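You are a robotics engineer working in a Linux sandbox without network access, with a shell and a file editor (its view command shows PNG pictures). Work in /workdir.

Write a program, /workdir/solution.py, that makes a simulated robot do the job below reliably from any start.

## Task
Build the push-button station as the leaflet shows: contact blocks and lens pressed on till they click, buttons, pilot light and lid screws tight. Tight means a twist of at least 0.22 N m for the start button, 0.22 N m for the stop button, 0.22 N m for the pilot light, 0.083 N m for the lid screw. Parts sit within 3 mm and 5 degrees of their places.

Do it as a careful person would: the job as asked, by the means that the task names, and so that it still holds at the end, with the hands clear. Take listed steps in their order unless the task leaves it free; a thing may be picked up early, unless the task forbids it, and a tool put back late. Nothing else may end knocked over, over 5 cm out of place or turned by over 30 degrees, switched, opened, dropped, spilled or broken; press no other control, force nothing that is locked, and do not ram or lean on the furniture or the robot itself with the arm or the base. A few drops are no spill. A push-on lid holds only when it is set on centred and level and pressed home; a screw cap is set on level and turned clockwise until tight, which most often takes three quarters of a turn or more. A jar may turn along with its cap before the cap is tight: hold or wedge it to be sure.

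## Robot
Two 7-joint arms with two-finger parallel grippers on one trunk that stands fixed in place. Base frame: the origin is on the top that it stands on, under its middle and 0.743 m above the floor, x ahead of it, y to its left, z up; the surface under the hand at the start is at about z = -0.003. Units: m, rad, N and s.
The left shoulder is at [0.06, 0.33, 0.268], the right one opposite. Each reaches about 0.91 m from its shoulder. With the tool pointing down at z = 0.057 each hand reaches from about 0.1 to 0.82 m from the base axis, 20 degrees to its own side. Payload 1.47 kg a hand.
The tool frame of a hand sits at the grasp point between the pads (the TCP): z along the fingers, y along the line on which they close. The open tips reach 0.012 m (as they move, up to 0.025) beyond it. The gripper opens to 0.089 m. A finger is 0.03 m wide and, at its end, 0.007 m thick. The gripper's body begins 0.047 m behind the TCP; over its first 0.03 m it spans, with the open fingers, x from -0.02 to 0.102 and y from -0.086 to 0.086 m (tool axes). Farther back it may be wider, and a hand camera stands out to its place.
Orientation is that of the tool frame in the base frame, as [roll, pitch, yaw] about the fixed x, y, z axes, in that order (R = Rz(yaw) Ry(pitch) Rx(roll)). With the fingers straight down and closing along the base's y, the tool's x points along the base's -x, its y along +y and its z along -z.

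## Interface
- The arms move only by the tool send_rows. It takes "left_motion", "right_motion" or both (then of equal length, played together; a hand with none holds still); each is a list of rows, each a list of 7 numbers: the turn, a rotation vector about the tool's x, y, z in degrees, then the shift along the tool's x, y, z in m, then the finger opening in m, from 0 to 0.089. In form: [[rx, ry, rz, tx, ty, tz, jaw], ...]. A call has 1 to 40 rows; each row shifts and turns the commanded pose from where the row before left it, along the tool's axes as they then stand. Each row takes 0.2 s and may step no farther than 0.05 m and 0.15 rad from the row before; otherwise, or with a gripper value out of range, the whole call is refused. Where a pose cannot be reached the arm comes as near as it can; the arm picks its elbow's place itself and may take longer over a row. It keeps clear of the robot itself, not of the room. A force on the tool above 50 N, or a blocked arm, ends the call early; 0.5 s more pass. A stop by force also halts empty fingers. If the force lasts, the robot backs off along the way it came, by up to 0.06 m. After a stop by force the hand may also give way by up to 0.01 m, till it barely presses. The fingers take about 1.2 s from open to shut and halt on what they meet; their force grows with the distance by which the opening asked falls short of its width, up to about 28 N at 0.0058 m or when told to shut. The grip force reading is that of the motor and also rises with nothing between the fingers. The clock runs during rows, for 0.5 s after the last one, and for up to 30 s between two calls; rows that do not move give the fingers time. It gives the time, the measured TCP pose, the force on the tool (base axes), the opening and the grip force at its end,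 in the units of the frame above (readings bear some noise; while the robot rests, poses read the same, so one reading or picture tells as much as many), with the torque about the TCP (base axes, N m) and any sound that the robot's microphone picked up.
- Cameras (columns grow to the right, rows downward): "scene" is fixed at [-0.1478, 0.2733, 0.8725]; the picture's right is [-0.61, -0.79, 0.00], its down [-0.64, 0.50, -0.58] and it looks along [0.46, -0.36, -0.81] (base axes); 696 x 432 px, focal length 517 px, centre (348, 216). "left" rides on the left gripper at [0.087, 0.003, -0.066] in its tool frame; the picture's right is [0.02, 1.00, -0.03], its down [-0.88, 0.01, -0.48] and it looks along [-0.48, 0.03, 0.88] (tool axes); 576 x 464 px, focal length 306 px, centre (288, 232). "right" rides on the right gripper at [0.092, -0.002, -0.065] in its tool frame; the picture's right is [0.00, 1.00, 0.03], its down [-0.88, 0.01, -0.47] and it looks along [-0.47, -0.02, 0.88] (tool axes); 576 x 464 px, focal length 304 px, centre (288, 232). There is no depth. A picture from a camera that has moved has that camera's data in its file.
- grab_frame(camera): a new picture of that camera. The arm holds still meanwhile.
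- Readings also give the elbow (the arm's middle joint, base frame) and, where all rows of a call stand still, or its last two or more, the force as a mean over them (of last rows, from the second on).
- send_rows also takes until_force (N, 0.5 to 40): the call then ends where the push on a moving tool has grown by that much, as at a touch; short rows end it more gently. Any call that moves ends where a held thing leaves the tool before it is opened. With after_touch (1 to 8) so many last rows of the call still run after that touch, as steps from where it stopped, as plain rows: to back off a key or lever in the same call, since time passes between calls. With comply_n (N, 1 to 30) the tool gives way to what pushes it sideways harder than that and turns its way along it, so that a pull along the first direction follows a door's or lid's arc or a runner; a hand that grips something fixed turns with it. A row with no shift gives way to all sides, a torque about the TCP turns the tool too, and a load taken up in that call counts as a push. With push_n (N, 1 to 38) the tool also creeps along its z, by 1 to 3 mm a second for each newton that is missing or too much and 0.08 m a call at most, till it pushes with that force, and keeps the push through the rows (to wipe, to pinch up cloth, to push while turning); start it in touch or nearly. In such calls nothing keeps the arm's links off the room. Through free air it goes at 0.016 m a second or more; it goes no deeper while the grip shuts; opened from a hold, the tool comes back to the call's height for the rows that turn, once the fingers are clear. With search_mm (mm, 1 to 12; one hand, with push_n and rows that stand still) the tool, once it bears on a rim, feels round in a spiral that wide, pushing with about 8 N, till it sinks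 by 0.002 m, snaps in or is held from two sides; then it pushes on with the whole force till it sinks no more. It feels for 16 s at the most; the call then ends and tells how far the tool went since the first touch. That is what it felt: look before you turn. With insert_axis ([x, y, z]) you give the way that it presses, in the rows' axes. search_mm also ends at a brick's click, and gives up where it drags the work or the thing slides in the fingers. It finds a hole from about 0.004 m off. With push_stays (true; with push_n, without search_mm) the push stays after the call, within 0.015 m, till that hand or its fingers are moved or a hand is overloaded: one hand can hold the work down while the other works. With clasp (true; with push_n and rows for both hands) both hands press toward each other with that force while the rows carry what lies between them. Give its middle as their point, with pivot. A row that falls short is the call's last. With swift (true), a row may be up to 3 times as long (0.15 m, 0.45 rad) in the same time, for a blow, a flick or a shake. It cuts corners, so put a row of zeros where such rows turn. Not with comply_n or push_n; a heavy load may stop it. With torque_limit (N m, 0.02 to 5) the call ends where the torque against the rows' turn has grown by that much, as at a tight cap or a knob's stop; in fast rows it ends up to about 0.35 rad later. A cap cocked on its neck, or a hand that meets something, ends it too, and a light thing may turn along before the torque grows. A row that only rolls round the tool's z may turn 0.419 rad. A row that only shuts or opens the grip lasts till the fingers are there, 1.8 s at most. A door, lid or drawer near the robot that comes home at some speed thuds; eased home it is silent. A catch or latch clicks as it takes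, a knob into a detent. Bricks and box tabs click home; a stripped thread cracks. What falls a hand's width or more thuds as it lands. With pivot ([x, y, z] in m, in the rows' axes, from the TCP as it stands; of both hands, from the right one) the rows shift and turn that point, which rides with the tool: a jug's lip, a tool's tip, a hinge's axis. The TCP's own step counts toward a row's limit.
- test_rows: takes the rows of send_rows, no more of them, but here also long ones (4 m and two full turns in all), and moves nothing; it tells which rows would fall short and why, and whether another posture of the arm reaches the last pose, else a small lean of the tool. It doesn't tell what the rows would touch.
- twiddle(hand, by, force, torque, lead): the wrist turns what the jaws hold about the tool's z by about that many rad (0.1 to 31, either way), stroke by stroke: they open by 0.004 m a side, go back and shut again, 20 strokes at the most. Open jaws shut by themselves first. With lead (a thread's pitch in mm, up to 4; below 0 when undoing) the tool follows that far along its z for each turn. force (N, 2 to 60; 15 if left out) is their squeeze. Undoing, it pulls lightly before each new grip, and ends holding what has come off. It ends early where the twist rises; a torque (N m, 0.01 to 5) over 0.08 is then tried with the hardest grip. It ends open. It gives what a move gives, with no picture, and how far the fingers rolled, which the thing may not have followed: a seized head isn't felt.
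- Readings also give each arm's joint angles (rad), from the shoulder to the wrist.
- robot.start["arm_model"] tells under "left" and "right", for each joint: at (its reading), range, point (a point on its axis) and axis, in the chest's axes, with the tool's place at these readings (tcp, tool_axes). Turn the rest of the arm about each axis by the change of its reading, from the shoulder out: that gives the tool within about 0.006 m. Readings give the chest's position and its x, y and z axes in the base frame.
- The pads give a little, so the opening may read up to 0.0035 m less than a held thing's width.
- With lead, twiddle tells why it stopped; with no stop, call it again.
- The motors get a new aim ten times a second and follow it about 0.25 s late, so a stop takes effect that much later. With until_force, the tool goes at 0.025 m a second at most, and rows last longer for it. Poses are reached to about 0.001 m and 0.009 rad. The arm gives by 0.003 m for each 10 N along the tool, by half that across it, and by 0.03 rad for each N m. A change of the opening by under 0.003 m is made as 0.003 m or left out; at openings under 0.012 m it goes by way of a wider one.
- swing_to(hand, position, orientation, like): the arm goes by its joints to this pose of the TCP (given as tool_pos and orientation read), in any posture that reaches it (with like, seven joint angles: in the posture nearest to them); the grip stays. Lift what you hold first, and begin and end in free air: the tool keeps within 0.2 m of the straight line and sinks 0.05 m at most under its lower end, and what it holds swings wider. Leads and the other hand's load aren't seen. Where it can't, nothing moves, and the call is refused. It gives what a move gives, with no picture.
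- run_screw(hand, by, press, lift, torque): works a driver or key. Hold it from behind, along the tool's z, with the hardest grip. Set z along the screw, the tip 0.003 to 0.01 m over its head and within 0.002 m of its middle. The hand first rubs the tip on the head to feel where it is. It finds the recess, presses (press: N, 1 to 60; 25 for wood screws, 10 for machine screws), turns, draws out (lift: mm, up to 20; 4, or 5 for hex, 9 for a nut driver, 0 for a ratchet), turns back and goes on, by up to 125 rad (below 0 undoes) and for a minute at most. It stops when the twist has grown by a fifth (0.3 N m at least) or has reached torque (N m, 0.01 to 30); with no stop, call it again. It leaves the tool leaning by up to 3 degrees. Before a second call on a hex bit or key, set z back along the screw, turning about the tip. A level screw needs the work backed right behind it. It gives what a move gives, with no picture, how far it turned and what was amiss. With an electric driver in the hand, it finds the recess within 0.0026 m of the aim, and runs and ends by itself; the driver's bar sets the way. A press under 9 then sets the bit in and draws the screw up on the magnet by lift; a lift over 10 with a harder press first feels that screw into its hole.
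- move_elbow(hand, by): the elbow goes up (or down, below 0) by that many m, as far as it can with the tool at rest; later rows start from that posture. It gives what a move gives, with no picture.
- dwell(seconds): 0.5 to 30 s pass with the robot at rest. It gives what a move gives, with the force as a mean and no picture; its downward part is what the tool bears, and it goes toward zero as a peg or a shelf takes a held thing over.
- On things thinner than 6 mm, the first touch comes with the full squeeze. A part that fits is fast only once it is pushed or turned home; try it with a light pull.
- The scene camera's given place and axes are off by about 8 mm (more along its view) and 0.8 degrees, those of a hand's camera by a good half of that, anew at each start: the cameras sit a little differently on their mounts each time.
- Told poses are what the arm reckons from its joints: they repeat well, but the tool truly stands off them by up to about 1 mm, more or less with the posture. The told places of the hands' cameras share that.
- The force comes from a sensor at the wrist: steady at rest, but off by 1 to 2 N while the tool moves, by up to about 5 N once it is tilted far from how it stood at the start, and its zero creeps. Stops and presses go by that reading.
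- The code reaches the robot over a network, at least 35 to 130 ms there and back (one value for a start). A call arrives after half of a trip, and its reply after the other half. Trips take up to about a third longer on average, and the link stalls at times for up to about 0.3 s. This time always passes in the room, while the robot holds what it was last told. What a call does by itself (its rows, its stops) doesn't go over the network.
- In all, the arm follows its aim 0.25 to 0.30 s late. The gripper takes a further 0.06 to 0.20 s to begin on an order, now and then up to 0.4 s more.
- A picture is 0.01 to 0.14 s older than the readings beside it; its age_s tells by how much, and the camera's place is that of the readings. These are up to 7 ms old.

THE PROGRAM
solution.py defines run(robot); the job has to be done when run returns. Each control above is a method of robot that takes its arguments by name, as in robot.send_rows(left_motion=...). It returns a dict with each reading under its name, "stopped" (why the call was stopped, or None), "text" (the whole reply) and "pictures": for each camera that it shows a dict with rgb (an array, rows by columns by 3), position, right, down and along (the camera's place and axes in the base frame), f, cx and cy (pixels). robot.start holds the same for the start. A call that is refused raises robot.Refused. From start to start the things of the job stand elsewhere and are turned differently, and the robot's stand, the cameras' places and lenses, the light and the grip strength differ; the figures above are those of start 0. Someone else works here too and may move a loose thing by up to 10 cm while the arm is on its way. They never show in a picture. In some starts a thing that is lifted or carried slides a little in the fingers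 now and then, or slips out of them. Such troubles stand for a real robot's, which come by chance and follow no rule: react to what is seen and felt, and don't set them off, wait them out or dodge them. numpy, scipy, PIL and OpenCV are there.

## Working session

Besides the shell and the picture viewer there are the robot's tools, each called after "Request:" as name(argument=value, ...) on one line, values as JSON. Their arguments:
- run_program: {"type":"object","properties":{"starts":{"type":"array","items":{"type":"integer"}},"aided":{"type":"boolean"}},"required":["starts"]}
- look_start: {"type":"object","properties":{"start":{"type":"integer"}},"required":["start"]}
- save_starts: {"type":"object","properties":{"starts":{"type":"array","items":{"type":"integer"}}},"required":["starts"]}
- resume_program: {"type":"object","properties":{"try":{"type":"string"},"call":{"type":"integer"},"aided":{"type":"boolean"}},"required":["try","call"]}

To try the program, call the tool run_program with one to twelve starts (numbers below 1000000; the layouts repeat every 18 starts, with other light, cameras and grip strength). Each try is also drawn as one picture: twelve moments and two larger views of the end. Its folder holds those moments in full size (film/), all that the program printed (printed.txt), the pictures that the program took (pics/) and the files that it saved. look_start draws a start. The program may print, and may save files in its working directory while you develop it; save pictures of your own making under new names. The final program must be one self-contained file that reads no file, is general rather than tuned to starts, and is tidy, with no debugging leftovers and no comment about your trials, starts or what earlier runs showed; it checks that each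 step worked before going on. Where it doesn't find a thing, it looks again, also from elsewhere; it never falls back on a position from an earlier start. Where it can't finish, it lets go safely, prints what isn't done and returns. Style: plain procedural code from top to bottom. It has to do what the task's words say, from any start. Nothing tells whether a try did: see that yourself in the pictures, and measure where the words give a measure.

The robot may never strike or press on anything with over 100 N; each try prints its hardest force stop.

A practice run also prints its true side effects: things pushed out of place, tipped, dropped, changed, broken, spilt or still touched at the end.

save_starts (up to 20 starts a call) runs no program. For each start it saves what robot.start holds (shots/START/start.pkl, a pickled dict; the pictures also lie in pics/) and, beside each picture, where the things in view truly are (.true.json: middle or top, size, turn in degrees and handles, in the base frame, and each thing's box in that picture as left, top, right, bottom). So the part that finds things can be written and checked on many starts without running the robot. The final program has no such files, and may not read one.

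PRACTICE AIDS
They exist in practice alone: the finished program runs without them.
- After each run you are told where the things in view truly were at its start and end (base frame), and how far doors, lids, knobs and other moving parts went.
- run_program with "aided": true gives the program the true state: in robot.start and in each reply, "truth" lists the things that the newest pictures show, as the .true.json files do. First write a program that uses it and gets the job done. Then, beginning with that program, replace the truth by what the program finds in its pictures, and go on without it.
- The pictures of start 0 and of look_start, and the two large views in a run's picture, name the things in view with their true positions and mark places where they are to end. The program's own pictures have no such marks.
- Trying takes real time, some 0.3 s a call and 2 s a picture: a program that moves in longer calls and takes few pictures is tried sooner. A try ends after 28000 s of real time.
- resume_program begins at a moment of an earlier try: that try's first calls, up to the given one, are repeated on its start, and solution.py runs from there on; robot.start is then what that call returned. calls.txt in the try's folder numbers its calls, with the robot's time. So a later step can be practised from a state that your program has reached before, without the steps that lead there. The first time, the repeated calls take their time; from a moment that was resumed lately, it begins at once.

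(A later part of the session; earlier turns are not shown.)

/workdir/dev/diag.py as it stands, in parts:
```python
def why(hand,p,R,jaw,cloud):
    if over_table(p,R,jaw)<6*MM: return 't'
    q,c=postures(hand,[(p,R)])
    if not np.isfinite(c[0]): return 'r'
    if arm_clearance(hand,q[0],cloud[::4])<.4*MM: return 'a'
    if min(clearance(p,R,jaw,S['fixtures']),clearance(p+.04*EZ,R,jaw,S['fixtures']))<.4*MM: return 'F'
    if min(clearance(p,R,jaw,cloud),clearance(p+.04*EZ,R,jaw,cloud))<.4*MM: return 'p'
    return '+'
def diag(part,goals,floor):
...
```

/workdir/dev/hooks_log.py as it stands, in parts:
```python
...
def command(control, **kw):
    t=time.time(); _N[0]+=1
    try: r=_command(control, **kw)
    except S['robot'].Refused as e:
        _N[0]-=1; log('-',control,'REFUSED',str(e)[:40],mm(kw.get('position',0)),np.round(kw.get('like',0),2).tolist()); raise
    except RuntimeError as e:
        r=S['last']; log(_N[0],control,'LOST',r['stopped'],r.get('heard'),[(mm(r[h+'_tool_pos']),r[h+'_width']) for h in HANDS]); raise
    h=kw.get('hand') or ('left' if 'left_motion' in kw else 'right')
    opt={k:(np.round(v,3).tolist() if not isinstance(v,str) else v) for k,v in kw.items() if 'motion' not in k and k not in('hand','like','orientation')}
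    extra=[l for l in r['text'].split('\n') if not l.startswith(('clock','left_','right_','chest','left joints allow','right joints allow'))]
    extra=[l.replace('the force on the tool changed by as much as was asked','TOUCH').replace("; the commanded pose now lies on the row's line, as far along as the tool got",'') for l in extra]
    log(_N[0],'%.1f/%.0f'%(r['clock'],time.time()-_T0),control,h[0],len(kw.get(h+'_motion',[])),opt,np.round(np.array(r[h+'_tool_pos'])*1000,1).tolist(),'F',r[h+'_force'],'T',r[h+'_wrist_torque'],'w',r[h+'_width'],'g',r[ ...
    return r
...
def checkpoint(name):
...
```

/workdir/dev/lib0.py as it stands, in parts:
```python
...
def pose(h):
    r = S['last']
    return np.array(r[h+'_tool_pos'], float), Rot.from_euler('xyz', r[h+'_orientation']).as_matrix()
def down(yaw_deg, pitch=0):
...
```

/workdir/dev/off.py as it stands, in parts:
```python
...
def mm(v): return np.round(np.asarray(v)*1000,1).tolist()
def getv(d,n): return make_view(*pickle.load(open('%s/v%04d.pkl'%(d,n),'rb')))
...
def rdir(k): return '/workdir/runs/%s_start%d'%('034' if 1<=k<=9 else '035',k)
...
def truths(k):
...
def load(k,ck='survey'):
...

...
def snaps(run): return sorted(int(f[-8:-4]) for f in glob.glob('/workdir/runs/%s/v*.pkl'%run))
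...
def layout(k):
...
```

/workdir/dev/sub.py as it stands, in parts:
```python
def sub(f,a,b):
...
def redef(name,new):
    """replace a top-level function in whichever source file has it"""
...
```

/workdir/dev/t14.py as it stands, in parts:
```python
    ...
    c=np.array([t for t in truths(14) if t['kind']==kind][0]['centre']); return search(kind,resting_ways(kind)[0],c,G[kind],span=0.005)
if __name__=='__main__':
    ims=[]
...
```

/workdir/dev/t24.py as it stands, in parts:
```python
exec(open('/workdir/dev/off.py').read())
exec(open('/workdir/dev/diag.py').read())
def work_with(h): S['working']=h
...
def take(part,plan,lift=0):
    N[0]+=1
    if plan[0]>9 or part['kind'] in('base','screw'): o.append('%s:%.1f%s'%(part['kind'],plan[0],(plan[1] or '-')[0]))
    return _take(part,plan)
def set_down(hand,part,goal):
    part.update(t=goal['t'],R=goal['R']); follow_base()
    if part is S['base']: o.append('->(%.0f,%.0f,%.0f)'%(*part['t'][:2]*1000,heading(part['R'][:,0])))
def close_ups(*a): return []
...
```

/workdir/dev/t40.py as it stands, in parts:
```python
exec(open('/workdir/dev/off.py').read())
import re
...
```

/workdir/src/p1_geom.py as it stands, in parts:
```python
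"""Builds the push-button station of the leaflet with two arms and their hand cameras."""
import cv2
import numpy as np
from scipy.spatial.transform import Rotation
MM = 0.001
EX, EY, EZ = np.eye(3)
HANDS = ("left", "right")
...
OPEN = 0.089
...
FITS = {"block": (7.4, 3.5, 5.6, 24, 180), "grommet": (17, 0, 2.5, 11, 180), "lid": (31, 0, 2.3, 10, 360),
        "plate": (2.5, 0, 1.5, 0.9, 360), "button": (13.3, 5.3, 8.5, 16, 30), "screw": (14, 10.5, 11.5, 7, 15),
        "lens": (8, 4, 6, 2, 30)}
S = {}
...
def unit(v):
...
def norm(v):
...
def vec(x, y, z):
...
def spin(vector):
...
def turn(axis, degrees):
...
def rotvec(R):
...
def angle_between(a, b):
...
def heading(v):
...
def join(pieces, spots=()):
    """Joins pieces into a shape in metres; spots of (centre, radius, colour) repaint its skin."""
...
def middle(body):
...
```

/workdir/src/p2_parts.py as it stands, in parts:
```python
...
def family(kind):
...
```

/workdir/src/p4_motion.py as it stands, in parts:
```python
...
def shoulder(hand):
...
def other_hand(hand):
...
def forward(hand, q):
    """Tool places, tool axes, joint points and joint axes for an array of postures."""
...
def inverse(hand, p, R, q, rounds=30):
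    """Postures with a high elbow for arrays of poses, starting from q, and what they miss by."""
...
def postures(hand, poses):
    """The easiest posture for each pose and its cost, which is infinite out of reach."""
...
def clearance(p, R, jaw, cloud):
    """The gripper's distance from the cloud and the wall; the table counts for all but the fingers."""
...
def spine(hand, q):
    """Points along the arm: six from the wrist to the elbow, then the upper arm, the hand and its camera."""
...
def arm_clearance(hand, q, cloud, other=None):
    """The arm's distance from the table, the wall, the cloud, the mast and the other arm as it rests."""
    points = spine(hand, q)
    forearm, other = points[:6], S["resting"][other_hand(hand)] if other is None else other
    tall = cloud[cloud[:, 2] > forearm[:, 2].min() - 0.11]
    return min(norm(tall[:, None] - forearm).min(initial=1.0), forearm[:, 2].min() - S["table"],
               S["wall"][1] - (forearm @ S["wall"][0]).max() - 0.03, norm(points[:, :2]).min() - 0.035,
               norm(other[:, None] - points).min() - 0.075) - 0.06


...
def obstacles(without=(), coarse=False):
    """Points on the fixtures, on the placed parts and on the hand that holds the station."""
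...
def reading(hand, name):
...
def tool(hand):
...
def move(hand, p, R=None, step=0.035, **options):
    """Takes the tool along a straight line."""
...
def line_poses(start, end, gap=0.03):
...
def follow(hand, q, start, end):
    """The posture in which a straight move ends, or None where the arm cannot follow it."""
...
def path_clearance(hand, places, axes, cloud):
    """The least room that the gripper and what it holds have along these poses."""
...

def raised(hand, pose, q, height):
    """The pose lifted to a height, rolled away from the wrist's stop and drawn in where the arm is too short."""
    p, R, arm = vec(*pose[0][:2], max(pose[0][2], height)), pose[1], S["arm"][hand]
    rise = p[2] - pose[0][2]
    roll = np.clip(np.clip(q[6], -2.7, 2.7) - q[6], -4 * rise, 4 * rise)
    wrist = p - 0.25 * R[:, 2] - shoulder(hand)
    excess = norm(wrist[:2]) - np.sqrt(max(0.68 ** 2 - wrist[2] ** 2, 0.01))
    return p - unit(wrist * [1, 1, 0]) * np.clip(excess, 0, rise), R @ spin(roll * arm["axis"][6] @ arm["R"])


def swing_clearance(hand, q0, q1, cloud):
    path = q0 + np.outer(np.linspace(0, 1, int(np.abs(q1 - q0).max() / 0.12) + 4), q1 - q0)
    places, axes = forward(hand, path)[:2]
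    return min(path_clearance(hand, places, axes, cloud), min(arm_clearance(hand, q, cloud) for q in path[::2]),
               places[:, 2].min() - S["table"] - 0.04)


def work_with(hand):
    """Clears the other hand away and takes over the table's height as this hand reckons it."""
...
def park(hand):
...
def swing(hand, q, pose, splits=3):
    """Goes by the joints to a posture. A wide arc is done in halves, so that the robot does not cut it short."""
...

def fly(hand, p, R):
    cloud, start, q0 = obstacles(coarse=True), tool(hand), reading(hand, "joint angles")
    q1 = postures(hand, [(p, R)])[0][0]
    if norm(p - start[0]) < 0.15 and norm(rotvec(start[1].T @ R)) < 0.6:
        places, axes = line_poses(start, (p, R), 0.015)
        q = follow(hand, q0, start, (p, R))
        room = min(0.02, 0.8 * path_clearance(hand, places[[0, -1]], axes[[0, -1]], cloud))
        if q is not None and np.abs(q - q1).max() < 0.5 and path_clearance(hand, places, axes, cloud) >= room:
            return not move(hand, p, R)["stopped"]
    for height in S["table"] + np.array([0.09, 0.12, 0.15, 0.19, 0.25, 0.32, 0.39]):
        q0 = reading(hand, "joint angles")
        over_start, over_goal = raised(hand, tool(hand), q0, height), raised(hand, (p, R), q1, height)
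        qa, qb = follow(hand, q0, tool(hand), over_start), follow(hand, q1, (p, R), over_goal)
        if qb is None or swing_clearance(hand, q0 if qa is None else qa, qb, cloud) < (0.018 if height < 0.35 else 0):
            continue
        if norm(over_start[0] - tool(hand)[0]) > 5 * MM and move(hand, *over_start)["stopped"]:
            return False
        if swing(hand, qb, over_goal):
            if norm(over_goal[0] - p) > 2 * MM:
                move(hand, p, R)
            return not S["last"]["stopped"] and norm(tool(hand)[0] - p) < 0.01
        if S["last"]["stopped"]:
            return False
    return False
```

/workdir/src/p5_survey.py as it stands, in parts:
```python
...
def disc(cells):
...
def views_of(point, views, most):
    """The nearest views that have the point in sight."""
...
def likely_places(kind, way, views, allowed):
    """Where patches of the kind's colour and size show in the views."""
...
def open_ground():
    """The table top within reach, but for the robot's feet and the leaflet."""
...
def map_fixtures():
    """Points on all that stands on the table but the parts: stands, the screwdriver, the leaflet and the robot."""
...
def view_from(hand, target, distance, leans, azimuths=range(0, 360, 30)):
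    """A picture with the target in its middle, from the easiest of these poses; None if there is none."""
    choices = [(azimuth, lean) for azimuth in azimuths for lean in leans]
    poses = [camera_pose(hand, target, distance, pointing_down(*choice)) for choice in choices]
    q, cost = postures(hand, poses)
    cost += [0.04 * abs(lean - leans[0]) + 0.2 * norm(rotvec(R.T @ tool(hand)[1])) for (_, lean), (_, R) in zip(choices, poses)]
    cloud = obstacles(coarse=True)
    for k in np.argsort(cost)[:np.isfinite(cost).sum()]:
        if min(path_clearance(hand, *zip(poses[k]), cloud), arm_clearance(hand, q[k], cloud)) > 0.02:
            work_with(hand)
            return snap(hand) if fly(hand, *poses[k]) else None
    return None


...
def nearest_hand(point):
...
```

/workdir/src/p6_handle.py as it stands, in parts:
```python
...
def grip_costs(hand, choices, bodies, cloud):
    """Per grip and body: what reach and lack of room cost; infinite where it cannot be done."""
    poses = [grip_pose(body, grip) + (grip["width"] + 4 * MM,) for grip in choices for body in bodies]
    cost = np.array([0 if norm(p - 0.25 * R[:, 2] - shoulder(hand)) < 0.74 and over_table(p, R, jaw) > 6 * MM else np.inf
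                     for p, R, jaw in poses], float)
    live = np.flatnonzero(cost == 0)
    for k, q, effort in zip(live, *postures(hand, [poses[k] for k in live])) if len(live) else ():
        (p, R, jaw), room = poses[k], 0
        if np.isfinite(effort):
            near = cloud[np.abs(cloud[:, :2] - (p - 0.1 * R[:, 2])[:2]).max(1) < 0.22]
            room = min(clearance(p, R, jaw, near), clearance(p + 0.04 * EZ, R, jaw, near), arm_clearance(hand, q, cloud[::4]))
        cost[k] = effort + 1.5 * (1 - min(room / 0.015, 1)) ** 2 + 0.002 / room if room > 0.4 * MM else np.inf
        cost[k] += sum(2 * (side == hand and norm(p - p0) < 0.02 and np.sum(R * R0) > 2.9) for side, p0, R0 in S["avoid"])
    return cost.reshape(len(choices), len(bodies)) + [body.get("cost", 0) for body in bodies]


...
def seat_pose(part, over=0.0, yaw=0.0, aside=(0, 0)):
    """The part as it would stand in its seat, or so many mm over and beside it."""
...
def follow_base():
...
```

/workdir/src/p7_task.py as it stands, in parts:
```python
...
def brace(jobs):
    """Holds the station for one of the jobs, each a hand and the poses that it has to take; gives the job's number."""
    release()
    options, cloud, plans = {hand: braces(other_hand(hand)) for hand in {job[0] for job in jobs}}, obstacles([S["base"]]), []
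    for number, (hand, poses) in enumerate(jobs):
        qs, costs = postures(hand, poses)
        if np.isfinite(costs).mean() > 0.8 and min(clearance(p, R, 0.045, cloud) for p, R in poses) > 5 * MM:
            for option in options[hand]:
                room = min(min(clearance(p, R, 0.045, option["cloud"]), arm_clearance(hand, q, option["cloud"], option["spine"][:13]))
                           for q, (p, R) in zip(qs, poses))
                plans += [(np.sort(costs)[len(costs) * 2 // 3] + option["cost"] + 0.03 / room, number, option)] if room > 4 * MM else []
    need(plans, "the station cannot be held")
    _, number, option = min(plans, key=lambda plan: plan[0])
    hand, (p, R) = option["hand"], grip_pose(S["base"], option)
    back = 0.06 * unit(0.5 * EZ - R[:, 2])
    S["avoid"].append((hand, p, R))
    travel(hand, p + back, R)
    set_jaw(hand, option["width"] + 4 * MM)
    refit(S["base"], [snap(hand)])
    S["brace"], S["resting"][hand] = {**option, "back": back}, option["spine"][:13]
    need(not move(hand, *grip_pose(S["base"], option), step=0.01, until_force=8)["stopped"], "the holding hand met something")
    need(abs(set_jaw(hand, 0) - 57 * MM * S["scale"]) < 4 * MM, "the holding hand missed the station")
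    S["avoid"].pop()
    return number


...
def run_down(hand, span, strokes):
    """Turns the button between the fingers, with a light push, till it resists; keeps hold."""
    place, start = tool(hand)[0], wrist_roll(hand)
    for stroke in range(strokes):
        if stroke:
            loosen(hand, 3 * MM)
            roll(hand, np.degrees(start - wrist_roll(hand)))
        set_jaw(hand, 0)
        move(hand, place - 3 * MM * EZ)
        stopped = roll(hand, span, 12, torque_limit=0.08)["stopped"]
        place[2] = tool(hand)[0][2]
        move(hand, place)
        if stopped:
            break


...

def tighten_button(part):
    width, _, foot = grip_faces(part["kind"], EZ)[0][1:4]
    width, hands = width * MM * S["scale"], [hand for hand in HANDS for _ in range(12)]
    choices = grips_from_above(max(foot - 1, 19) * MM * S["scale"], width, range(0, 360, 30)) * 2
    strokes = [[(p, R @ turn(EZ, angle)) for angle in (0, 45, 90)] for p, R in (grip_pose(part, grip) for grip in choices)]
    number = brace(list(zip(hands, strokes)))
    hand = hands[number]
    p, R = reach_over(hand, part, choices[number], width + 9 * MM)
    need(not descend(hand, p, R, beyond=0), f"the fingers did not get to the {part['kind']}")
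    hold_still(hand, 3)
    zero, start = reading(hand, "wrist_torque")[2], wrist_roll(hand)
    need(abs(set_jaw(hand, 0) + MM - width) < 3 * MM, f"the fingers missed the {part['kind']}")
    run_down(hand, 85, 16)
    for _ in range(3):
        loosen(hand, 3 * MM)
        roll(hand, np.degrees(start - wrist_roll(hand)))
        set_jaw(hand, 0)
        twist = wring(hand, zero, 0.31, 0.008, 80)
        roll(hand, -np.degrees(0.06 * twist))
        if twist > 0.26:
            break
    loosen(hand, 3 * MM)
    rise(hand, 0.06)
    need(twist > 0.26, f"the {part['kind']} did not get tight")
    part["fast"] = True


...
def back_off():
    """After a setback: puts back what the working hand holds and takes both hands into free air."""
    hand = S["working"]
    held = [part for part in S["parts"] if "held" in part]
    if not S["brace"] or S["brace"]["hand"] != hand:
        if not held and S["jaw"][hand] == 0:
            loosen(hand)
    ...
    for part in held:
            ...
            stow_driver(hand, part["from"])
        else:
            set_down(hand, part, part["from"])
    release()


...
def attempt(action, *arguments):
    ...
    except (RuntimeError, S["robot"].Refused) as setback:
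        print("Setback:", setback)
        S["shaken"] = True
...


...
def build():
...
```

```bash
cd /workdir
python - <<'E'
exec(open('dev/sub.py').read())
redef('arm_clearance','''def arm_clearance(points, cloud):
    """The distance of the arm along these points from the table, the wall and the cloud."""
    forearm = points[:6]
    tall = cloud[cloud[:, 2] > forearm[:, 2].min() - 0.11]
    return min(norm(tall[:, None] - forearm).min(initial=1.0), forearm[:, 2].min() - S["table"],
               S["wall"][1] - (forearm @ S["wall"][0]).max() - 0.03) - 0.06


def self_clearance(hand, points, other=None):
    """Its distance from the mast and from the other arm as it rests."""
    other = S["resting"][other_hand(hand)] if other is None else other
    return min(norm(points[:, :2]).min() - 0.095, norm(other[:, None] - points).min() - 0.135)
''')
redef('swing_clearance','''def swing_clearance(hand, q0, q1, cloud):
    path = q0 + np.outer(np.linspace(0, 1, int(np.abs(q1 - q0).max() / 0.12) + 4), q1 - q0)
    (places, axes), spines = forward(hand, path)[:2], [spine(hand, q) for q in path[::2]]
    return min(path_clearance(hand, places, axes, cloud), places[:, 2].min() - S["table"] - 0.04,
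               *(min(arm_clearance(points, cloud), self_clearance(hand, points) + 0.015) for points in spines))
''')
redef('raised','''def raised(hand, pose, q, height):
    """The pose lifted to a height: clear of the robot's columns, off the wrist's stop and within the arm's length."""
    p, R, arm = vec(*pose[0][:2], max(pose[0][2], height)), pose[1], S["arm"][hand]
    rise = p[2] - pose[0][2]
    out = min(((p - foot) * [1, 1, 0] for foot in (*map(shoulder, HANDS), 0 * EZ)), key=norm)
    p += unit(unit(out) + 0.5 * EX) * np.clip(0.23 - norm(out), 0, rise)
    roll = np.clip(np.clip(q[6], -2.7, 2.7) - q[6], -4 * rise, 4 * rise)
    wrist = p - 0.25 * R[:, 2] - shoulder(hand)
    excess = norm(wrist[:2]) - np.sqrt(max(0.68 ** 2 - wrist[2] ** 2, 0.01))
    return p - unit(wrist * [1, 1, 0]) * np.clip(excess, 0, rise), R @ spin(roll * arm["axis"][6] @ arm["R"])


def is_clear(hand, start, end, cloud):
    """Whether a straight move has room enough, or at least nearly as much as its ends have."""
    places, axes = line_poses(start, end, 0.015)
    ends = path_clearance(hand, places[[0, -1]], axes[[0, -1]], cloud)
    return path_clearance(hand, places, axes, cloud) >= min(0.02, 0.8 * ends - MM, ends)
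''')
redef('fly','''def fly(hand, p, R):
    cloud, start, q0 = obstacles(coarse=True), tool(hand), reading(hand, "joint angles")
    q1 = postures(hand, [(p, R)])[0][0]
    if norm(p - start[0]) < 0.15 and norm(rotvec(start[1].T @ R)) < 0.6:
        q = follow(hand, q0, start, (p, R))
        if q is not None and np.abs(q - q1).max() < 0.5 and is_clear(hand, start, (p, R), cloud):
            return not move(hand, p, R)["stopped"]
    for room, height in itertools.product((0.018, 0.004), (0.09, 0.12, 0.15, 0.19, 0.25, 0.32, 0.39)):
        start, q0 = tool(hand), reading(hand, "joint angles")
        over_start, over_goal = raised(hand, start, q0, S["table"] + height), raised(hand, (p, R), q1, S["table"] + height)
        qa, qb = follow(hand, q0, start, over_start), follow(hand, q1, (p, R), over_goal)
        if (qb is None or swing_clearance(hand, q0 if qa is None else qa, qb, cloud) < room
                or not is_clear(hand, start, over_start, cloud) or not is_clear(hand, over_goal, (p, R), cloud)):
            continue
        if norm(over_start[0] - start[0]) > 5 * MM and move(hand, *over_start)["stopped"]:
            return False
        if swing(hand, qb, over_goal):
            if norm(over_goal[0] - p) > 2 * MM:
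                move(hand, p, R)
            return not S["last"]["stopped"] and norm(tool(hand)[0] - p) < 0.01
        if S["last"]["stopped"]:
            return False
    return False
''')
sub('p1','import cv2\n','import itertools\n\nimport cv2\n')
sub('p5','''        if min(path_clearance(hand, *zip(poses[k]), cloud), arm_clearance(hand, q[k], cloud)) > 0.02:''','''        points = spine(hand, q[k])
        if min(path_clearance(hand, *zip(poses[k]), cloud), arm_clearance(points, cloud), self_clearance(hand, points) - 0.02) > 0.02:''')
sub('p6','''            room = min(clearance(p, R, jaw, near), clearance(p + 0.04 * EZ, R, jaw, near), arm_clearance(hand, q, cloud[::4]))
''','''            points = spine(hand, q)
            apart = self_clearance(hand, points)
            room = min(clearance(p, R, jaw, near), clearance(p + 0.04 * EZ, R, jaw, near), arm_clearance(points, cloud[::4]), apart)
            effort += 70 * max(0.06 - apart, 0)
''')
sub('p6','''        cost[k] += sum(2 * (side == hand and norm(p - p0) < 0.02 and np.sum(R * R0) > 2.9) for side, p0, R0 in S["avoid"])''',
'''        cost[k] += sum(1 + 1.5 * (np.sum(R * R0) > 2.9) for side, p0, R0 in S["avoid"] if side == hand and norm(p - p0) < 0.02)''')
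sub('p7','''                room = min(min(clearance(p, R, 0.045, option["cloud"]), arm_clearance(hand, q, option["cloud"], option["spine"][:13]))
                           for q, (p, R) in zip(qs, poses))''','''                room = min(min(clearance(p, R, 0.045, option["cloud"]), arm_clearance(points, option["cloud"]),
                               self_clearance(hand, points, option["spine"][:13])) for points, (p, R) in zip(spines, poses))''')
sub('p7','''            for option in options[hand]:
''','''            spines = [spine(hand, q) for q in qs]
            for option in options[hand]:
''')
E
grep -n "arm_clearance" src/*.py dev/diag.py; cat dev/diag.py; cat src/p2_parts.py
```

```text
src/p4_motion.py:112:def arm_clearance(points, cloud):
src/p4_motion.py:273:               *(min(arm_clearance(points, cloud), self_clearance(hand, points) + 0.015) for points in spines))
src/p5_survey.py:324:        if min(path_clearance(hand, *zip(poses[k]), cloud), arm_clearance(points, cloud), self_clearance(hand, points) - 0.02) > 0.02:
src/p6_handle.py:99:            room = min(clearance(p, R, jaw, near), clearance(p + 0.04 * EZ, R, jaw, near), arm_clearance(points, cloud[::4]), apart)
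src/p7_task.py:194:                room = min(min(clearance(p, R, 0.045, option["cloud"]), arm_clearance(points, option["cloud"]),
dev/diag.py:5:    if arm_clearance(hand,q[0],cloud[::4])<.4*MM: return 'a'
def why(hand,p,R,jaw,cloud):
    if over_table(p,R,jaw)<6*MM: return 't'
    q,c=postures(hand,[(p,R)])
    if not np.isfinite(c[0]): return 'r'
    if arm_clearance(hand,q[0],cloud[::4])<.4*MM: return 'a'
    if min(clearance(p,R,jaw,S['fixtures']),clearance(p+.04*EZ,R,jaw,S['fixtures']))<.4*MM: return 'F'
    if min(clearance(p,R,jaw,cloud),clearance(p+.04*EZ,R,jaw,cloud))<.4*MM: return 'p'
    return '+'
def diag(part,goals,floor):
    from collections import Counter
    cloud=obstacles([part]); fl=floor_under(part); out=[mm(middle(part)[:2]),'tilt%.0f'%angle_between(part['R'][2],EZ)]
    for name,G,B in (('pick',grips(part['kind'],[fl,fl]),[part]),('seat',fitting_grips(part['kind'],[fl if part['kind']=='screw' else (EZ,0),(EZ,floor*MM*S['scale'])]),goals[:4])):
        for h in HANDS: out.append(name+h[0]+':'+''.join('%s%d'%x for x in Counter(why(h,*grip_pose(b,g),g['width']+4*MM,cloud) for g in G[::len(G)//60+1] for b in B).items()))
    return ' '.join(map(str,out))

# ---------------------------------------------------------------- the kit at scale 1
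# Each part stands upright on its origin; +y is the back of the station.

def base_shape():
    pieces = [box(-100, 100, -29, 29, 0.5, 3.6, "black"), box(-100, 100, -29, -26.1, 3.6, 24, "black"),
              box(-100, 100, 26.1, 29, 3.6, 24, "black")]
    for k in (-1, 1):
        ends = (k * 100, k * 97.1)
        pieces += [box(*ends, -26.1, -18.2, 3.6, 24, "black"), box(*ends, 0.2, 26.1, 3.6, 24, "black"),
                   box(*ends, -18.2, 0.2, 3.6, 8, "black"), box(k * 84, k * 96, 13, 25, 3.6, 55, "black"),
                   ring(2, vec(k * 90, 19, 55)), box(k * 77.2, k * 87.1, -25.35, -23.2, 3.6, 28, "black")]
        pieces += [lathe([(1.4, 3.6), (1.4, 11)], "black", 26 * i - 65, 4 + k * 11) for i in range(6)]
    return join(pieces)


def lid_shape(foot=0.0, below=()):
    top = foot + 33.9
    pieces = [box(-100, 100, -29.1, 29.1, foot, top, "yellow", 2), *below] + [ring(2.5, vec(x, 19, top)) for x in (-90, 90)]
    for x in (-52, 0, 52):
        pieces += [lathe([(12.9, top), (12.9, top + 2.5)], "yellow", x, 4), ring(10.9, vec(x, 4, top + 2.5))]
    holes = [(vec(x, 4, top + 2.5), 11.5, "any") for x in (-52, 0, 52)]
    return join(pieces, holes + [(vec(x, -29, foot + 17), 12, "any") for x in range(-50, 51, 10)])


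def block_shape(colour):
    pieces = [box(-5.7, 5.7, -17.9, 17.9, 0, 33, colour), box(-2.8, 2.8, -2.8, 2.8, 33, 37, "black")]
    spots = []
    for k in (-1, 1):
        pieces += [ring(2, vec(0, k * 11, 0), -EZ), ring(3.2, vec(0, k * 11.6, 33))]
        spots += [(vec(0, k * 11, 0), 3, "any"), (vec(0, k * 11.6, 33), 4.5, "any"), (vec(0, k * 19.5, 25), 6, "any")]
    return join(pieces, spots)


def grommet_shape(colour):
    return join([box(k * 2.05, k * 6.85, -11.75, 11.75, 0, 17.3, colour, 0.4) for k in (1, -1)]
                + [box(-2.05, 2.05, -8.7, 8.7, 1, 17)])


def plate_shape(colour):
    bars = [box(*sides, 0, 4)[0][0] for sides in ((-18, -12, -12, 12), (12, 18, -12, 12), (-18, 18, 12, 16.8), (-18, 18, -31.2, -12))]
    return join([(bars, *box(-18, 18, -31.2, 16.8, 0, 4, colour)[1:]), ring(13.1, 4 * EZ)],
                [(4 * EZ, 14, "any"), (4 * EZ, 9, "table")] + [(vec(x, -24, 4), 5.5, "any") for x in range(-12, 13, 4)])


def button_shape(collar, *head):
    return join([lathe([(10.4, 0), (10.4, 13.9)], "black"), lathe([(15.4, 13.9), (15.4, 25.2)], collar), *head])


def driver_shape():
    handle = [([(7.2, 99.8), (12.5, 106.5), (12.7, 110.6), (12.3, 126)], "red"),
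              ([(12.3, 126), (15.6, 143.4), (16.3, 161.8), (16.3, 187.4)], "black"),
              ([(16.3, 187.4), (16, 196.6), (12.7, 201.7), (7.2, 204), (0.5, 205)], "red")]
    return join([lathe([(0.6, 0), (3, 6), (3, 99.8)])] + [lathe(*piece, square=0.04, oval=0.03) for piece in handle])


def kit_shapes():
    shapes = {"base": base_shape(), "lid": lid_shape(), "driver": driver_shape(),
              "box": lid_shape(24.1, [box(-100, 100, -29, 29, 0.5, 24, "black")]),
              "start button": button_shape("metal", lathe([(11.9, 25.2), (11.9, 30.1), (9.5, 31.8)], "green")),
              "pilot button": button_shape("black", lathe([(8, 25.2), (8, 32), (7.5, 33)], "white")),
              "stop button": button_shape("metal", lathe([(12, 25.2), (12, 31.8)], "black"),
                                          lathe([(19, 31.8), (19, 40.8), (13.6, 45.1), (1, 47.6)], "red")),
              "lens": join([lathe([(12, 0), (12, 11), (9.1, 13.2), (1, 15)], "amber")]),
              "screw": join([lathe([(1.5, 0), (2.2, 1), (2.2, 14)], "metal"),
                             lathe([(4.6, 14), (4.6, 16.6), (3, 17.6)], "metal")])}
    shapes.update({f"{colour} block": block_shape(colour) for colour in ("green", "red", "white", "blue")})
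    shapes.update({f"{colour} plate": plate_shape(colour) for colour in ("green", "red", "white")})
    shapes.update({f"{colour} grommet": grommet_shape(colour) for colour in ("black", "white")})
    return shapes


def grip_faces(kind, up):
    """Where the pads may bear: the closing axis, the width, and the face's half length, foot and top."""
    flats = {"base": [(EY, 58, 30, 2, 24)], "lid": [(EY, 58.2, 30, 2, 32)],
             "block": [(EX, 11.4, 17.9, 0, 33), (EY, 35.8, 5.7, 0, 33)],
             "grommet": [(EX, 14, 11, 1, 17), (EY, 23.8, 6, 1, 17)], "plate": [(EX, 36, 20, 0, 4), (EY, 48, 17, 0, 4)]}
    rounds = {"stop button": (38, 2, 31.8, 40.8), "button": (30.8, 2, 13.9, 25.2), "lens": (24, 2, 0, 11),
              "screw": (9.3, 1.5, 14, 16.6), "driver": (30.5, 4, 146, 190)}
    if family(kind) in flats:
        return flats[family(kind)]
    axes = [turn(EZ, k)[:, 0] for k in range(0, 180, 15)] if abs(up[2]) > 0.9 else [unit(np.cross(EZ, up))]
    return [(axis, *(rounds.get(kind) or rounds[family(kind)])) for axis in axes]


def is_round(kind):
    return family(kind) in ("button", "lens", "screw", "driver")


def resting_ways(kind):
    """The turns from upright in which a part can lie on the table, the likeliest first."""
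    flat, side, over = turn(EY, 90), turn(EX, 90), turn(EY, 180)
    ways = {"block": [flat, np.eye(3), side], "screw": [turn(EY, 80)], "stop button": [turn(EY, 80), np.eye(3), over],
            "button": [np.eye(3), flat, over], "grommet": [np.eye(3), flat, side], "plate": [np.eye(3), over],
            "lens": [np.eye(3), flat, over], "driver": [flat]}
    return ways.get(kind) or ways.get(family(kind), [np.eye(3)])


def family(kind):
    return kind.split()[-1]


def resting(kind, R, place):
    """A body of this kind with these axes that lies on the table with its middle over the place."""
    body = {"kind": kind, "shape": S["shapes"][kind], "R": R, "t": np.zeros(3)}
    foot = 0 if R[2, 2] > 0.999 else to_world(body, body["shape"]["cloud"])[:, 2].min()
    body["t"] = vec(*(place[:2] - middle(body)[:2]), S["table"] - foot)
    return body
```

```bash
cd /workdir && sed -i "s/    if arm_clearance(hand,q\[0\],cloud\[::4\])<.4\*MM: return 'a'/    if arm_clearance(spine(hand,q[0]),cloud[::4])<.4*MM: return 'a'\n    if self_clearance(hand,spine(hand,q[0]))<.4*MM: return 's'/" dev/diag.py && cat > dev/dry.py <<'E'
exec(open('/workdir/dev/off.py').read())
exec(open('/workdir/dev/diag.py').read())
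o=[]
def frames():
    f=sys._getframe(1); out=[]
    while f: out.append(f); f=f.f_back
    return out
def ctx(): 
    fs=frames(); k=[f.f_locals['part']['kind'] for f in fs if f.f_code.co_name in('install','tighten_button','pick','set_down')]
    return '/'.join(f.f_code.co_name for f in fs if f.f_code.co_filename[:2] in('p5','p6','p7') and f.f_code.co_name not in('attempt','see_to','build','run','<listcomp>','<genexpr>','take'))+':'+''.join(k[:1])
class Fake:
    class Refused(Exception): pass
    def __init__(s):
        s.q={h:reading(h,'joint angles') for h in HANDS}; s.pose={h:tool(h) for h in HANDS}; s.w={h:OPEN for h in HANDS}; s.n=0
        for h in HANDS: s.q[h]=inverse(h,s.pose[h][0][None],s.pose[h][1][None],s.q[h][None],5)[0][0]
    def reply(s,stopped=None):
        r={'stopped':stopped,'heard':'snap'}; s.n+=1
        for h in HANDS: r.update({h+'_tool_pos':s.pose[h][0],h+'_orientation':Rotation.from_matrix(s.pose[h][1]).as_euler('xyz'),h+'_force':[0,0,0],h+'_wrist_torque':[0,0,0],h+'_width':s.w[h],h+'_joint angles':s.q[h]})
        d=norm(spine('left',s.q['left'])[:13,None]-spine('right',s.q['right'])[:13]).min()
        if d<0.15: warn('near%.0f'%(d*1000))
        return r
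    def send_rows(s,left_motion=None,right_motion=None,**k):
        h='left' if left_motion else 'right'; p,R=s.pose[h]; rows=left_motion or right_motion; last=(p,R); worst=0
        for i,row in enumerate(rows):
            p=p+R@row[3:6]; R=R@spin(np.radians(row[:3]))
            if i==len(rows)-1 or norm(p-last[0])>0.06 or norm(rotvec(R.T@last[1]))>0.5:
                q,m=inverse(h,p[None],R[None],s.q[h][None],5); s.q[h]=q[0]; last=(p,R); worst=max(worst,m[0])
        if worst>2*MM: warn('miss%.0f'%(worst*1000))
        s.pose[h]=p,R
        if row[6]>0: s.w[h]=row[6]
        elif sys._getframe(4).f_code.co_name=='set_jaw':
            for f in frames():
                if f.f_code.co_name=='brace': s.w[h]=0.057*S['scale']; break
                if 'width' in f.f_locals: s.w[h]=f.f_locals['width']-MM; break
        return s.reply('tq' if 'torque_limit' in k else None)
    def swing_to(s,hand,position,like,orientation):
        s.q[hand]=np.array(like); s.pose[hand]=np.array(position),Rotation.from_euler('xyz',orientation).as_matrix(); return s.reply()
    def run_screw(s,hand,**k):
        s.pose[hand]=s.pose[hand][0]-0.008*EZ,s.pose[hand][1]; return s.reply('grown')
def warn(w):
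    c=ctx()
    if not any(x.endswith(c) and x[:4]==w[:4] for x in o[-3:]): o.append(w+'@'+c)
def snap(h): return {}
def refit(p,v): follow_base()
def fit_in_hand(*a): pass
def carve(v): pass
def wring(h,z,t,*a): return t
def confirm_seat(hand,part):
    part.update(seat_pose(part),seated=True)
    if part['kind']=='lid':
        n=sum(v is not None for v in [view_from(hand,middle(part),0.2,(0,14,-10,28),range(f,f+90,20)) for f in (0,120,240)])
        if n<2: o.append('lidviews%d'%n)
        S['base'].update(kind='box',shape=S['shapes']['box'])
def spot_driver(places):
    t=[t for t in truths(K) if t['kind']=='driver'][0]; foot=vec(*t['centre'][:2],S['table'])
    n=sum(v is not None for v in [view_from(nearest_hand(foot),foot+0.15*EZ,0.22,(-28,-14,0),range(f,f+90,20)) for f in (0,120,240)])
    if n<2: o.append('driverviews%d'%n)
    S['stand']={'t':foot+7*MM*EZ,'R':turn(EZ,t['yaw'])}; S['driver'].update(S['stand']); map_fixtures(); return True
def survey(): pass
_take=take
def take(part,plan,lift=0.05):
    N[0]+=1
    if plan[0]>9 or part['kind'] in('base','screw'): o.append('%s:%.1f%s'%(part['kind'],plan[0],(plan[1] or '-')[0]))
    if not np.isfinite(plan[0]) and 'seat' in part:
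        kind=family(part['kind']); floor,sym=FITS[kind][3:]; o.append(diag(part,[seat_pose(part,8*(kind=='screw'),y) for y in range(0,360,max(sym,90))],floor))
    if part is S['base'] and plan[3]: o.append('->(%.0f,%.0f,%.0f)'%(*plan[3]['t'][:2]*1000,heading(plan[3]['R'][:,0])))
    return _take(part,plan,lift)
_cl=clearing
def clearing(p):
    t=time.time(); r=_cl(p); o.append('[clear %s %.1f %.0fs]'%(p['kind'],r[0],time.time()-t)); return r
_sw=swing
def swing(h,q,pose,splits=3):
    if splits==3:
        f=sys._getframe(1).f_locals
        if f.get('room',1)<0.01 or f.get('height',0)>0.3 and f['p'][2]<0.25 and f['start'][0][2]<0.25: H[0]+=1
    return _sw(h,q,pose,splits)
_br=brace
def brace(j):
    r=_br(j); o.append('B%s%.0f'%(S['brace']['hand'][0],angle_between(S['brace']['R'][:,2],-EZ))); return r
_p=print
class Stop(Exception): pass
def print(*a):
    if a[0]=='Setback:':
        import traceback; e=a[1]
        o.append('\n   !'+str(e)+' '+'/'.join(f.name for f in traceback.extract_tb(e.__traceback__)[1:-1])+'\n  '); SB[0]+=1; checkpoint_to('/workdir/dev/st/fail_%d_%d'%(K,SB[0]))
        if SB[0]>=3: raise Stop
    else: o.append(' '.join(map(str,a)))
def checkpoint_to(path):
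    d=os.getcwd(); os.chdir(os.path.dirname(path)); checkpoint(os.path.basename(path)); os.chdir(d)
def prepare(k):
    global K,N,SB,H
    K=k; layout(k); S.update(unloaded={h:np.zeros(3) for h in HANDS},brace=None,heard='',avoid=[],shaken=False); S.setdefault('handles',[]); S['robot']=Fake(); N=[0]; SB=[0]; H=[0]; b=S['base']
    o[:]=['(%.0f,%.0f,%.0f)'%(*b['t'][:2]*1000,heading(b['R'][:,0]))]; S['last']=S['robot'].reply(); park(other_hand(S['working'])); del o[1:]
if __name__=='__main__' and len(sys.argv)>1:
  for k in eval(sys.argv[1]):
    prepare(k); t=time.time()
    try: build(); park(S['working'])
    except (Stop,RuntimeError) as e: o.append('STOP')
    _p(k,'%.0fs'%(time.time()-t),'takes',N[0],'calls',S['robot'].n,'high',H[0],*o,flush=True)
E
export OMP_NUM_THREADS=1 OPENBLAS_NUM_THREADS=1; (timeout 560 python dev/dry.py "[0,8,4]" > dev/a.out 2>&1 &  timeout 560 python dev/dry.py "[1,14,15]" > dev/b.out 2>&1; wait); cat dev/a.out dev/b.out
```

```text
Traceback (most recent call last):
  File "/workdir/dev/dry.py", line 97, in <module>
    try: build(); park(S['working'])
         ~~~~~^^
  File "p7_task", line 441, in build
  File "p7_task", line 441, in <genexpr>
  File "p7_task", line 416, in attempt
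  File "p7_task", line 361, in tighten_screws
  File "p7_task", line 313, in find_driver
  File "/workdir/dev/dry.py", line 55, in spot_driver
    t=[t for t in truths(K) if t['kind']=='driver'][0]; foot=vec(*t['centre'][:2],S['table'])
      ~~~~~~~~~~~~~~~~~~~~~~~~~~~~~~~~~~~~~~~~~~~~~^^^
IndexError: list index out of range
Traceback (most recent call last):
  File "/workdir/dev/dry.py", line 97, in <module>
    try: build(); park(S['working'])
         ~~~~~^^
  File "p7_task", line 441, in build
  File "p7_task", line 441, in <genexpr>
  File "p7_task", line 416, in attempt
  File "p7_task", line 361, in tighten_screws
  File "p7_task", line 313, in find_driver
  File "/workdir/dev/dry.py", line 55, in spot_driver
    t=[t for t in truths(K) if t['kind']=='driver'][0]; foot=vec(*t['centre'][:2],S['table'])
      ~~~~~~~~~~~~~~~~~~~~~~~~~~~~~~~~~~~~~~~~~~~~~^^^
IndexError: list index out of range
```

```bash
cd /workdir && cat > dev/x.py <<'E'
exec(open('/workdir/dev/off.py').read())
for k in range(18):
    layout(k); print(k,[mm(t['centre']) for t in truths(k) if t['kind']=='driver'],mm(S.get('handles',[])[:1]),S['driver']['t'], [p['kind'] for p in S['parts'] if p['t'] is None])
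E
python dev/x.py
```

```text
0 [] [] None ['driver']
1 [] [] None ['driver']
2 [] [] None ['driver']
3 [] [] None ['driver']
4 [] [] None ['driver']
5 [] [] None ['driver']
6 [] [] None ['driver']
7 [] [] None ['driver']
8 [] [] None ['driver']
9 [] [] None ['driver']
10 [] [] None ['driver']
11 [] [] None ['driver']
12 [] [] None ['driver']
13 [] [] None ['driver']
14 [] [] None ['driver']
15 [] [] None ['driver']
16 [] [] None ['driver']
17 [] [] None ['driver']
```

```bash
cd /workdir && cat > dev/x.py <<'E'
exec(open('/workdir/dev/off.py').read())
out={}
for k in range(18):
    layout(k); d=rdir(k); N=pickle.load(open(d+'/ck_survey.pkl','rb'))['N']; run=d.split('/')[-1]
    vs=[getv(d,n) for n in snaps(run) if n<=N]; cl=[getv(d,n) for n in snaps(run) if n>N]
    H=likely_places("driver", np.eye(3), vs, cv2.dilate(np.uint8(S["aloft"]), disc(5)) * open_ground())
    def close_ups(h,t,*a): return views_of(t,cl,3)
    r=spot_driver(H); print(k,len(H),mm(H[:2]),r,r and (mm(S['stand']['t']),round(heading(S['stand']['R'][:,0])),round(angle_between(S['stand']['R'][:,2],EZ),1)))
    out[k]=S['stand'] if r else {'t':vec(*H[0][:2],S['table']+.007),'R':np.eye(3)}
pickle.dump(out,open('dev/st/drivers.pkl','wb'))
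E
python dev/x.py; python - <<'E'
s=open('/workdir/dev/dry.py').read()
s=s.replace("t=[t for t in truths(K) if t['kind']=='driver'][0]; foot=vec(*t['centre'][:2],S['table'])","t=pickle.load(open('/workdir/dev/st/drivers.pkl','rb'))[K]; foot=vec(*t['t'][:2],S['table'])").replace("{'t':foot+7*MM*EZ,'R':turn(EZ,t['yaw'])}","t")
open('/workdir/dev/dry.py','w').write(s)
E
export OMP_NUM_THREADS=1 OPENBLAS_NUM_THREADS=1; (timeout 400 python dev/dry.py "[0,8,4]" > dev/a.out 2>&1 &  timeout 400 python dev/dry.py "[1,14,15]" > dev/b.out 2>&1; wait); cat dev/a.out dev/b.out
```

```text
0 1 [[408.0, -556.0, 97.0]] True ([404.1, -558.5, 4.6], 7, np.float64(1.6))
1 3 [[356.0, -268.0, 102.1], [346.0, -474.0, 102.1]] True ([344.1, -279.7, 2.6], 22, np.float64(4.9))
2 4 [[380.0, -536.0, 106.0], [136.0, -178.0, 106.0]] True ([374.5, -538.2, 5.8], 14, np.float64(1.6))
3 24 [[-70.0, -18.0, 93.7], [164.0, -630.0, 93.7]] False False
4 3 [[464.0, -486.0, 88.6], [472.0, -724.0, 88.6]] True ([459.7, -488.5, -0.9], 12, np.float64(1.9))
5 1 [[378.0, -652.0, 95.6]] True ([373.2, -654.5, 6.2], 5, np.float64(1.9))
6 1 [[324.0, -434.0, 93.6]] True ([320.0, -435.5, 2.6], 3, np.float64(1.6))
7 1 [[426.0, -340.0, 102.1]] True ([418.0, -344.7, 0.9], 51, np.float64(1.9))
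8 3 [[414.0, -580.0, 107.8], [486.0, -196.0, 107.8]] True ([409.5, -583.5, 3.8], 14, np.float64(1.8))
9 3 [[376.0, -564.0, 99.9], [482.0, -80.0, 99.9]] True ([369.1, -565.9, 2.2], 7, np.float64(1.7))
10 2 [[398.0, -470.0, 96.0], [196.0, -132.0, 96.0]] True ([392.3, -469.3, -3.2], 10, np.float64(1.8))
11 2 [[760.0, -366.0, 104.4], [306.0, 70.0, 104.4]] True ([756.1, -370.6, 3.7], 62, np.float64(1.8))
12 1 [[360.0, -550.0, 92.6]] True ([355.7, -551.9, 1.5], 2, np.float64(1.5))
13 1 [[448.0, -322.0, 98.1]] True ([442.0, -324.3, -1.0], 13, np.float64(1.8))
14 1 [[382.0, -466.0, 99.3]] True ([377.0, -469.7, 2.4], 15, np.float64(1.8))
15 14 [[366.0, -342.0, 98.1], [30.0, -84.0, 98.1]] True ([360.5, -344.3, 3.4], 1, np.float64(1.8))
16 1 [[412.0, -346.0, 100.8]] True ([405.4, -348.4, 3.9], 14, np.float64(1.8))
17 1 [[414.0, -300.0, 103.0]] True ([409.5, -302.4, 3.6], 10, np.float64(1.7))
0 76s takes 27 calls 565 high 0 (338,-104,-98) base:0.7l ->(270,-10,-90) green block:10.3l near55@pick/fetch/install:green block near62@descend/pick/fetch/install:green block near66@rise/pick/fetch/install:green block near81@look_at_station/lower_in/install:green block near59@descend/lower_in/install:green block near57@ease_off/press/install:green block near57@loosen/let_go/install:green block near86@rise/install:green block near140@pick/fetch/install:red block near110@descend/pick/fetch/install:red block near131@rise/pick/fetch/install:red block near140@set_down/fetch/install:red block near74@descend/set_down/fetch/install:red block near69@loosen/let_go/set_down/fetch/install:red block near97@rise/set_down/fetch/install:red block near143@pick/fetch/install:red block near136@descend/pick/fetch/install:red block near75@look_at_station/lower_in/install:red block near43@descend/lower_in/install:red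 block near40@ease_off/press/install:red block near40@loosen/let_go/install:red block near80@rise/install:red block near115@fetch/install:red block white block:9.9l near43@pick/fetch/install:white block near64@descend/pick/fetch/install:white block near68@rise/pick/fetch/install:white block near73@look_at_station/lower_in/install:white block near46@descend/lower_in/install:white block near40@ease_off/press/install:white block near40@loosen/let_go/install:white block near72@rise/install:white block near96@set_down/fetch/install:blue block near80@descend/set_down/fetch/install:blue block near76@loosen/let_go/set_down/fetch/install:blue block near93@rise/set_down/fetch/install:blue block near108@pick/fetch/install:blue block near89@descend/pick/fetch/install:blue block near120@rise/pick/fetch/install:blue block near71@look_at_station/lower_in/install:blue block near39@descend/lower_in/install:blue block near31@ease_off/press/install:blue block near31@loosen/let_go/install:blue block near64@rise/install:blue block near113@pick/fetch/install:black grommet near87@descend/pick/fetch/install:black grommet near105@rise/pick/fetch/install:black grommet near124@look_at_station/lower_in/install:black grommet near55@descend/lower_in/install:black grommet near43@loosen/let_go/install:black grommet near67@rise/install:black grommet near147@pick/fetch/install:white grommet near123@descend/pick/fetch/install:white grommet near150@rise/pick/fetch/install:white grommet near51@look_at_station/lower_in/install:white grommet near49@descend/lower_in/install:white grommet near35@loosen/let_go/install:white grommet near47@rise/install:white grommet near114@pick/fetch/install:lid near88@descend/pick/fetch/install:lid near107@rise/pick/fetch/install:lid near112@look_at_station/lower_in/install:lid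 near51@descend/lower_in/install:lid near23@loosen/let_go/install:lid near73@rise/install:lid near94@view_from/install:lid near78@look_at_station/lower_in/install:green plate near55@descend/lower_in/install:green plate near52@loosen/let_go/install:green plate near91@rise/install:green plate near110@pick/fetch/install:red plate near98@look_at_station/lower_in/install:red plate near47@descend/lower_in/install:red plate near40@loosen/let_go/install:red plate near83@rise/install:red plate near98@fetch/install:white plate miss5@descend/pick/fetch/install:pilot button Br35 Bl25 Bl35 screw:3.2r screw:3.6r 
   !the station cannot be held tighten_screws/brace/brace
   
   !the station cannot be held tighten_screws/brace/brace
   
   !the station cannot be held tighten_screws/brace/brace
   STOP
8 151s takes 33 calls 610 high 5 (313,-190,-76) base:4.4l ->(250,130,-100) green block:9.5l near111@pick/fetch/install:green block near126@descend/pick/fetch/install:green block near129@rise/pick/fetch/install:green block near111@look_at_station/lower_in/install:green block near37@descend/lower_in/install:green block near40@ease_off/press/install:green block near40@loosen/let_go/install:green block near26@rise/install:green block near79@view_from/close_ups/clearing/fetch/install:green block [clear green block 1.0 16s] 
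   !the left arm did not get through install/fetch/take/take/pick/travel
   white block:10.7l base:0.6r ->(300,0,-90) 
   !the left arm did not get through install/fetch/take/take/pick/travel
   Br25 Bl25 Bl35 screw:5.2r 
   !the right arm did not get through install/fetch/take/take/pick/travel
   STOP
4 98s takes 28 calls 565 high 2 (285,-188,9) base:3.2l ->(220,-110,-90) green block:10.2r [clear red block 2.6 11s] red block:10.8r near146@pick/fetch/install:blue block base:1.2l ->(230,-10,-90) miss4@pick/fetch/install:white plate miss8@descend/pick/fetch/install:white plate miss5@brace/tighten_button:start button Br25 Bl25 
   !the left arm did not get through tighten_button/brace/brace/travel
   
   !the right arm did not get through tighten_button/brace/brace/travel
   
   !the left arm did not get through tighten_button/brace/brace/travel
   STOP
1 113s takes 30 calls 626 high 12 (314,86,-81) miss5@pick/fetch/install:green block [clear green block 2.8 11s] red block:9.6l [clear white grommet 3.5 11s] near96@pick/fetch/install:white grommet near97@descend/pick/fetch/install:white grommet near93@rise/pick/fetch/install:white grommet near120@look_at_station/lower_in/install:white grommet near40@descend/lower_in/install:white grommet near58@loosen/let_go/install:white grommet near24@rise/install:white grommet near102@pick/fetch/install:lid near146@descend/pick/fetch/install:lid near135@rise/pick/fetch/install:lid near120@look_at_station/lower_in/install:lid near14@descend/lower_in/install:lid near30@loosen/let_go/install:lid near34@rise/install:lid near16@view_from/install:lid near132@pick/fetch/install:green plate near145@look_at_station/lower_in/install:green plate near50@descend/lower_in/install:green plate near46@loosen/let_go/install:green plate near42@rise/install:green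 plate stop button:9.1r 
   !the left arm did not get through install/fetch/set_down/travel
   Br25 Bl35 Br35 screw:7.0r screw:4.5l screw:4.3l 
   !the station cannot be held tighten_screws/brace/brace
   
   !the station cannot be held tighten_screws/brace/brace
   STOP
14 71s takes 10 calls 130 high 3 (282,-101,-81) [clear green block 1.9 18s] 
   !the left arm did not get through install/fetch/take/take/pick/travel
   red block:9.3l 
   !the left arm did not get through install/fetch/take/take/pick/travel
   red block:10.7l 
   !the left arm did not get through install/fetch/take/take/pick/travel
   STOP
15 106s takes 29 calls 538 high 1 (173,149,87) base:4.0l ->(240,100,90) [clear blue block 2.6 16s] [clear blue block 2.6 14s] blue block:15.7l 
   !the station cannot be held tighten_button/brace/brace
   
   !the station cannot be held tighten_button/brace/brace
   Br25 Br25 
   !the station cannot be held tighten_button/brace/brace
   STOP
```

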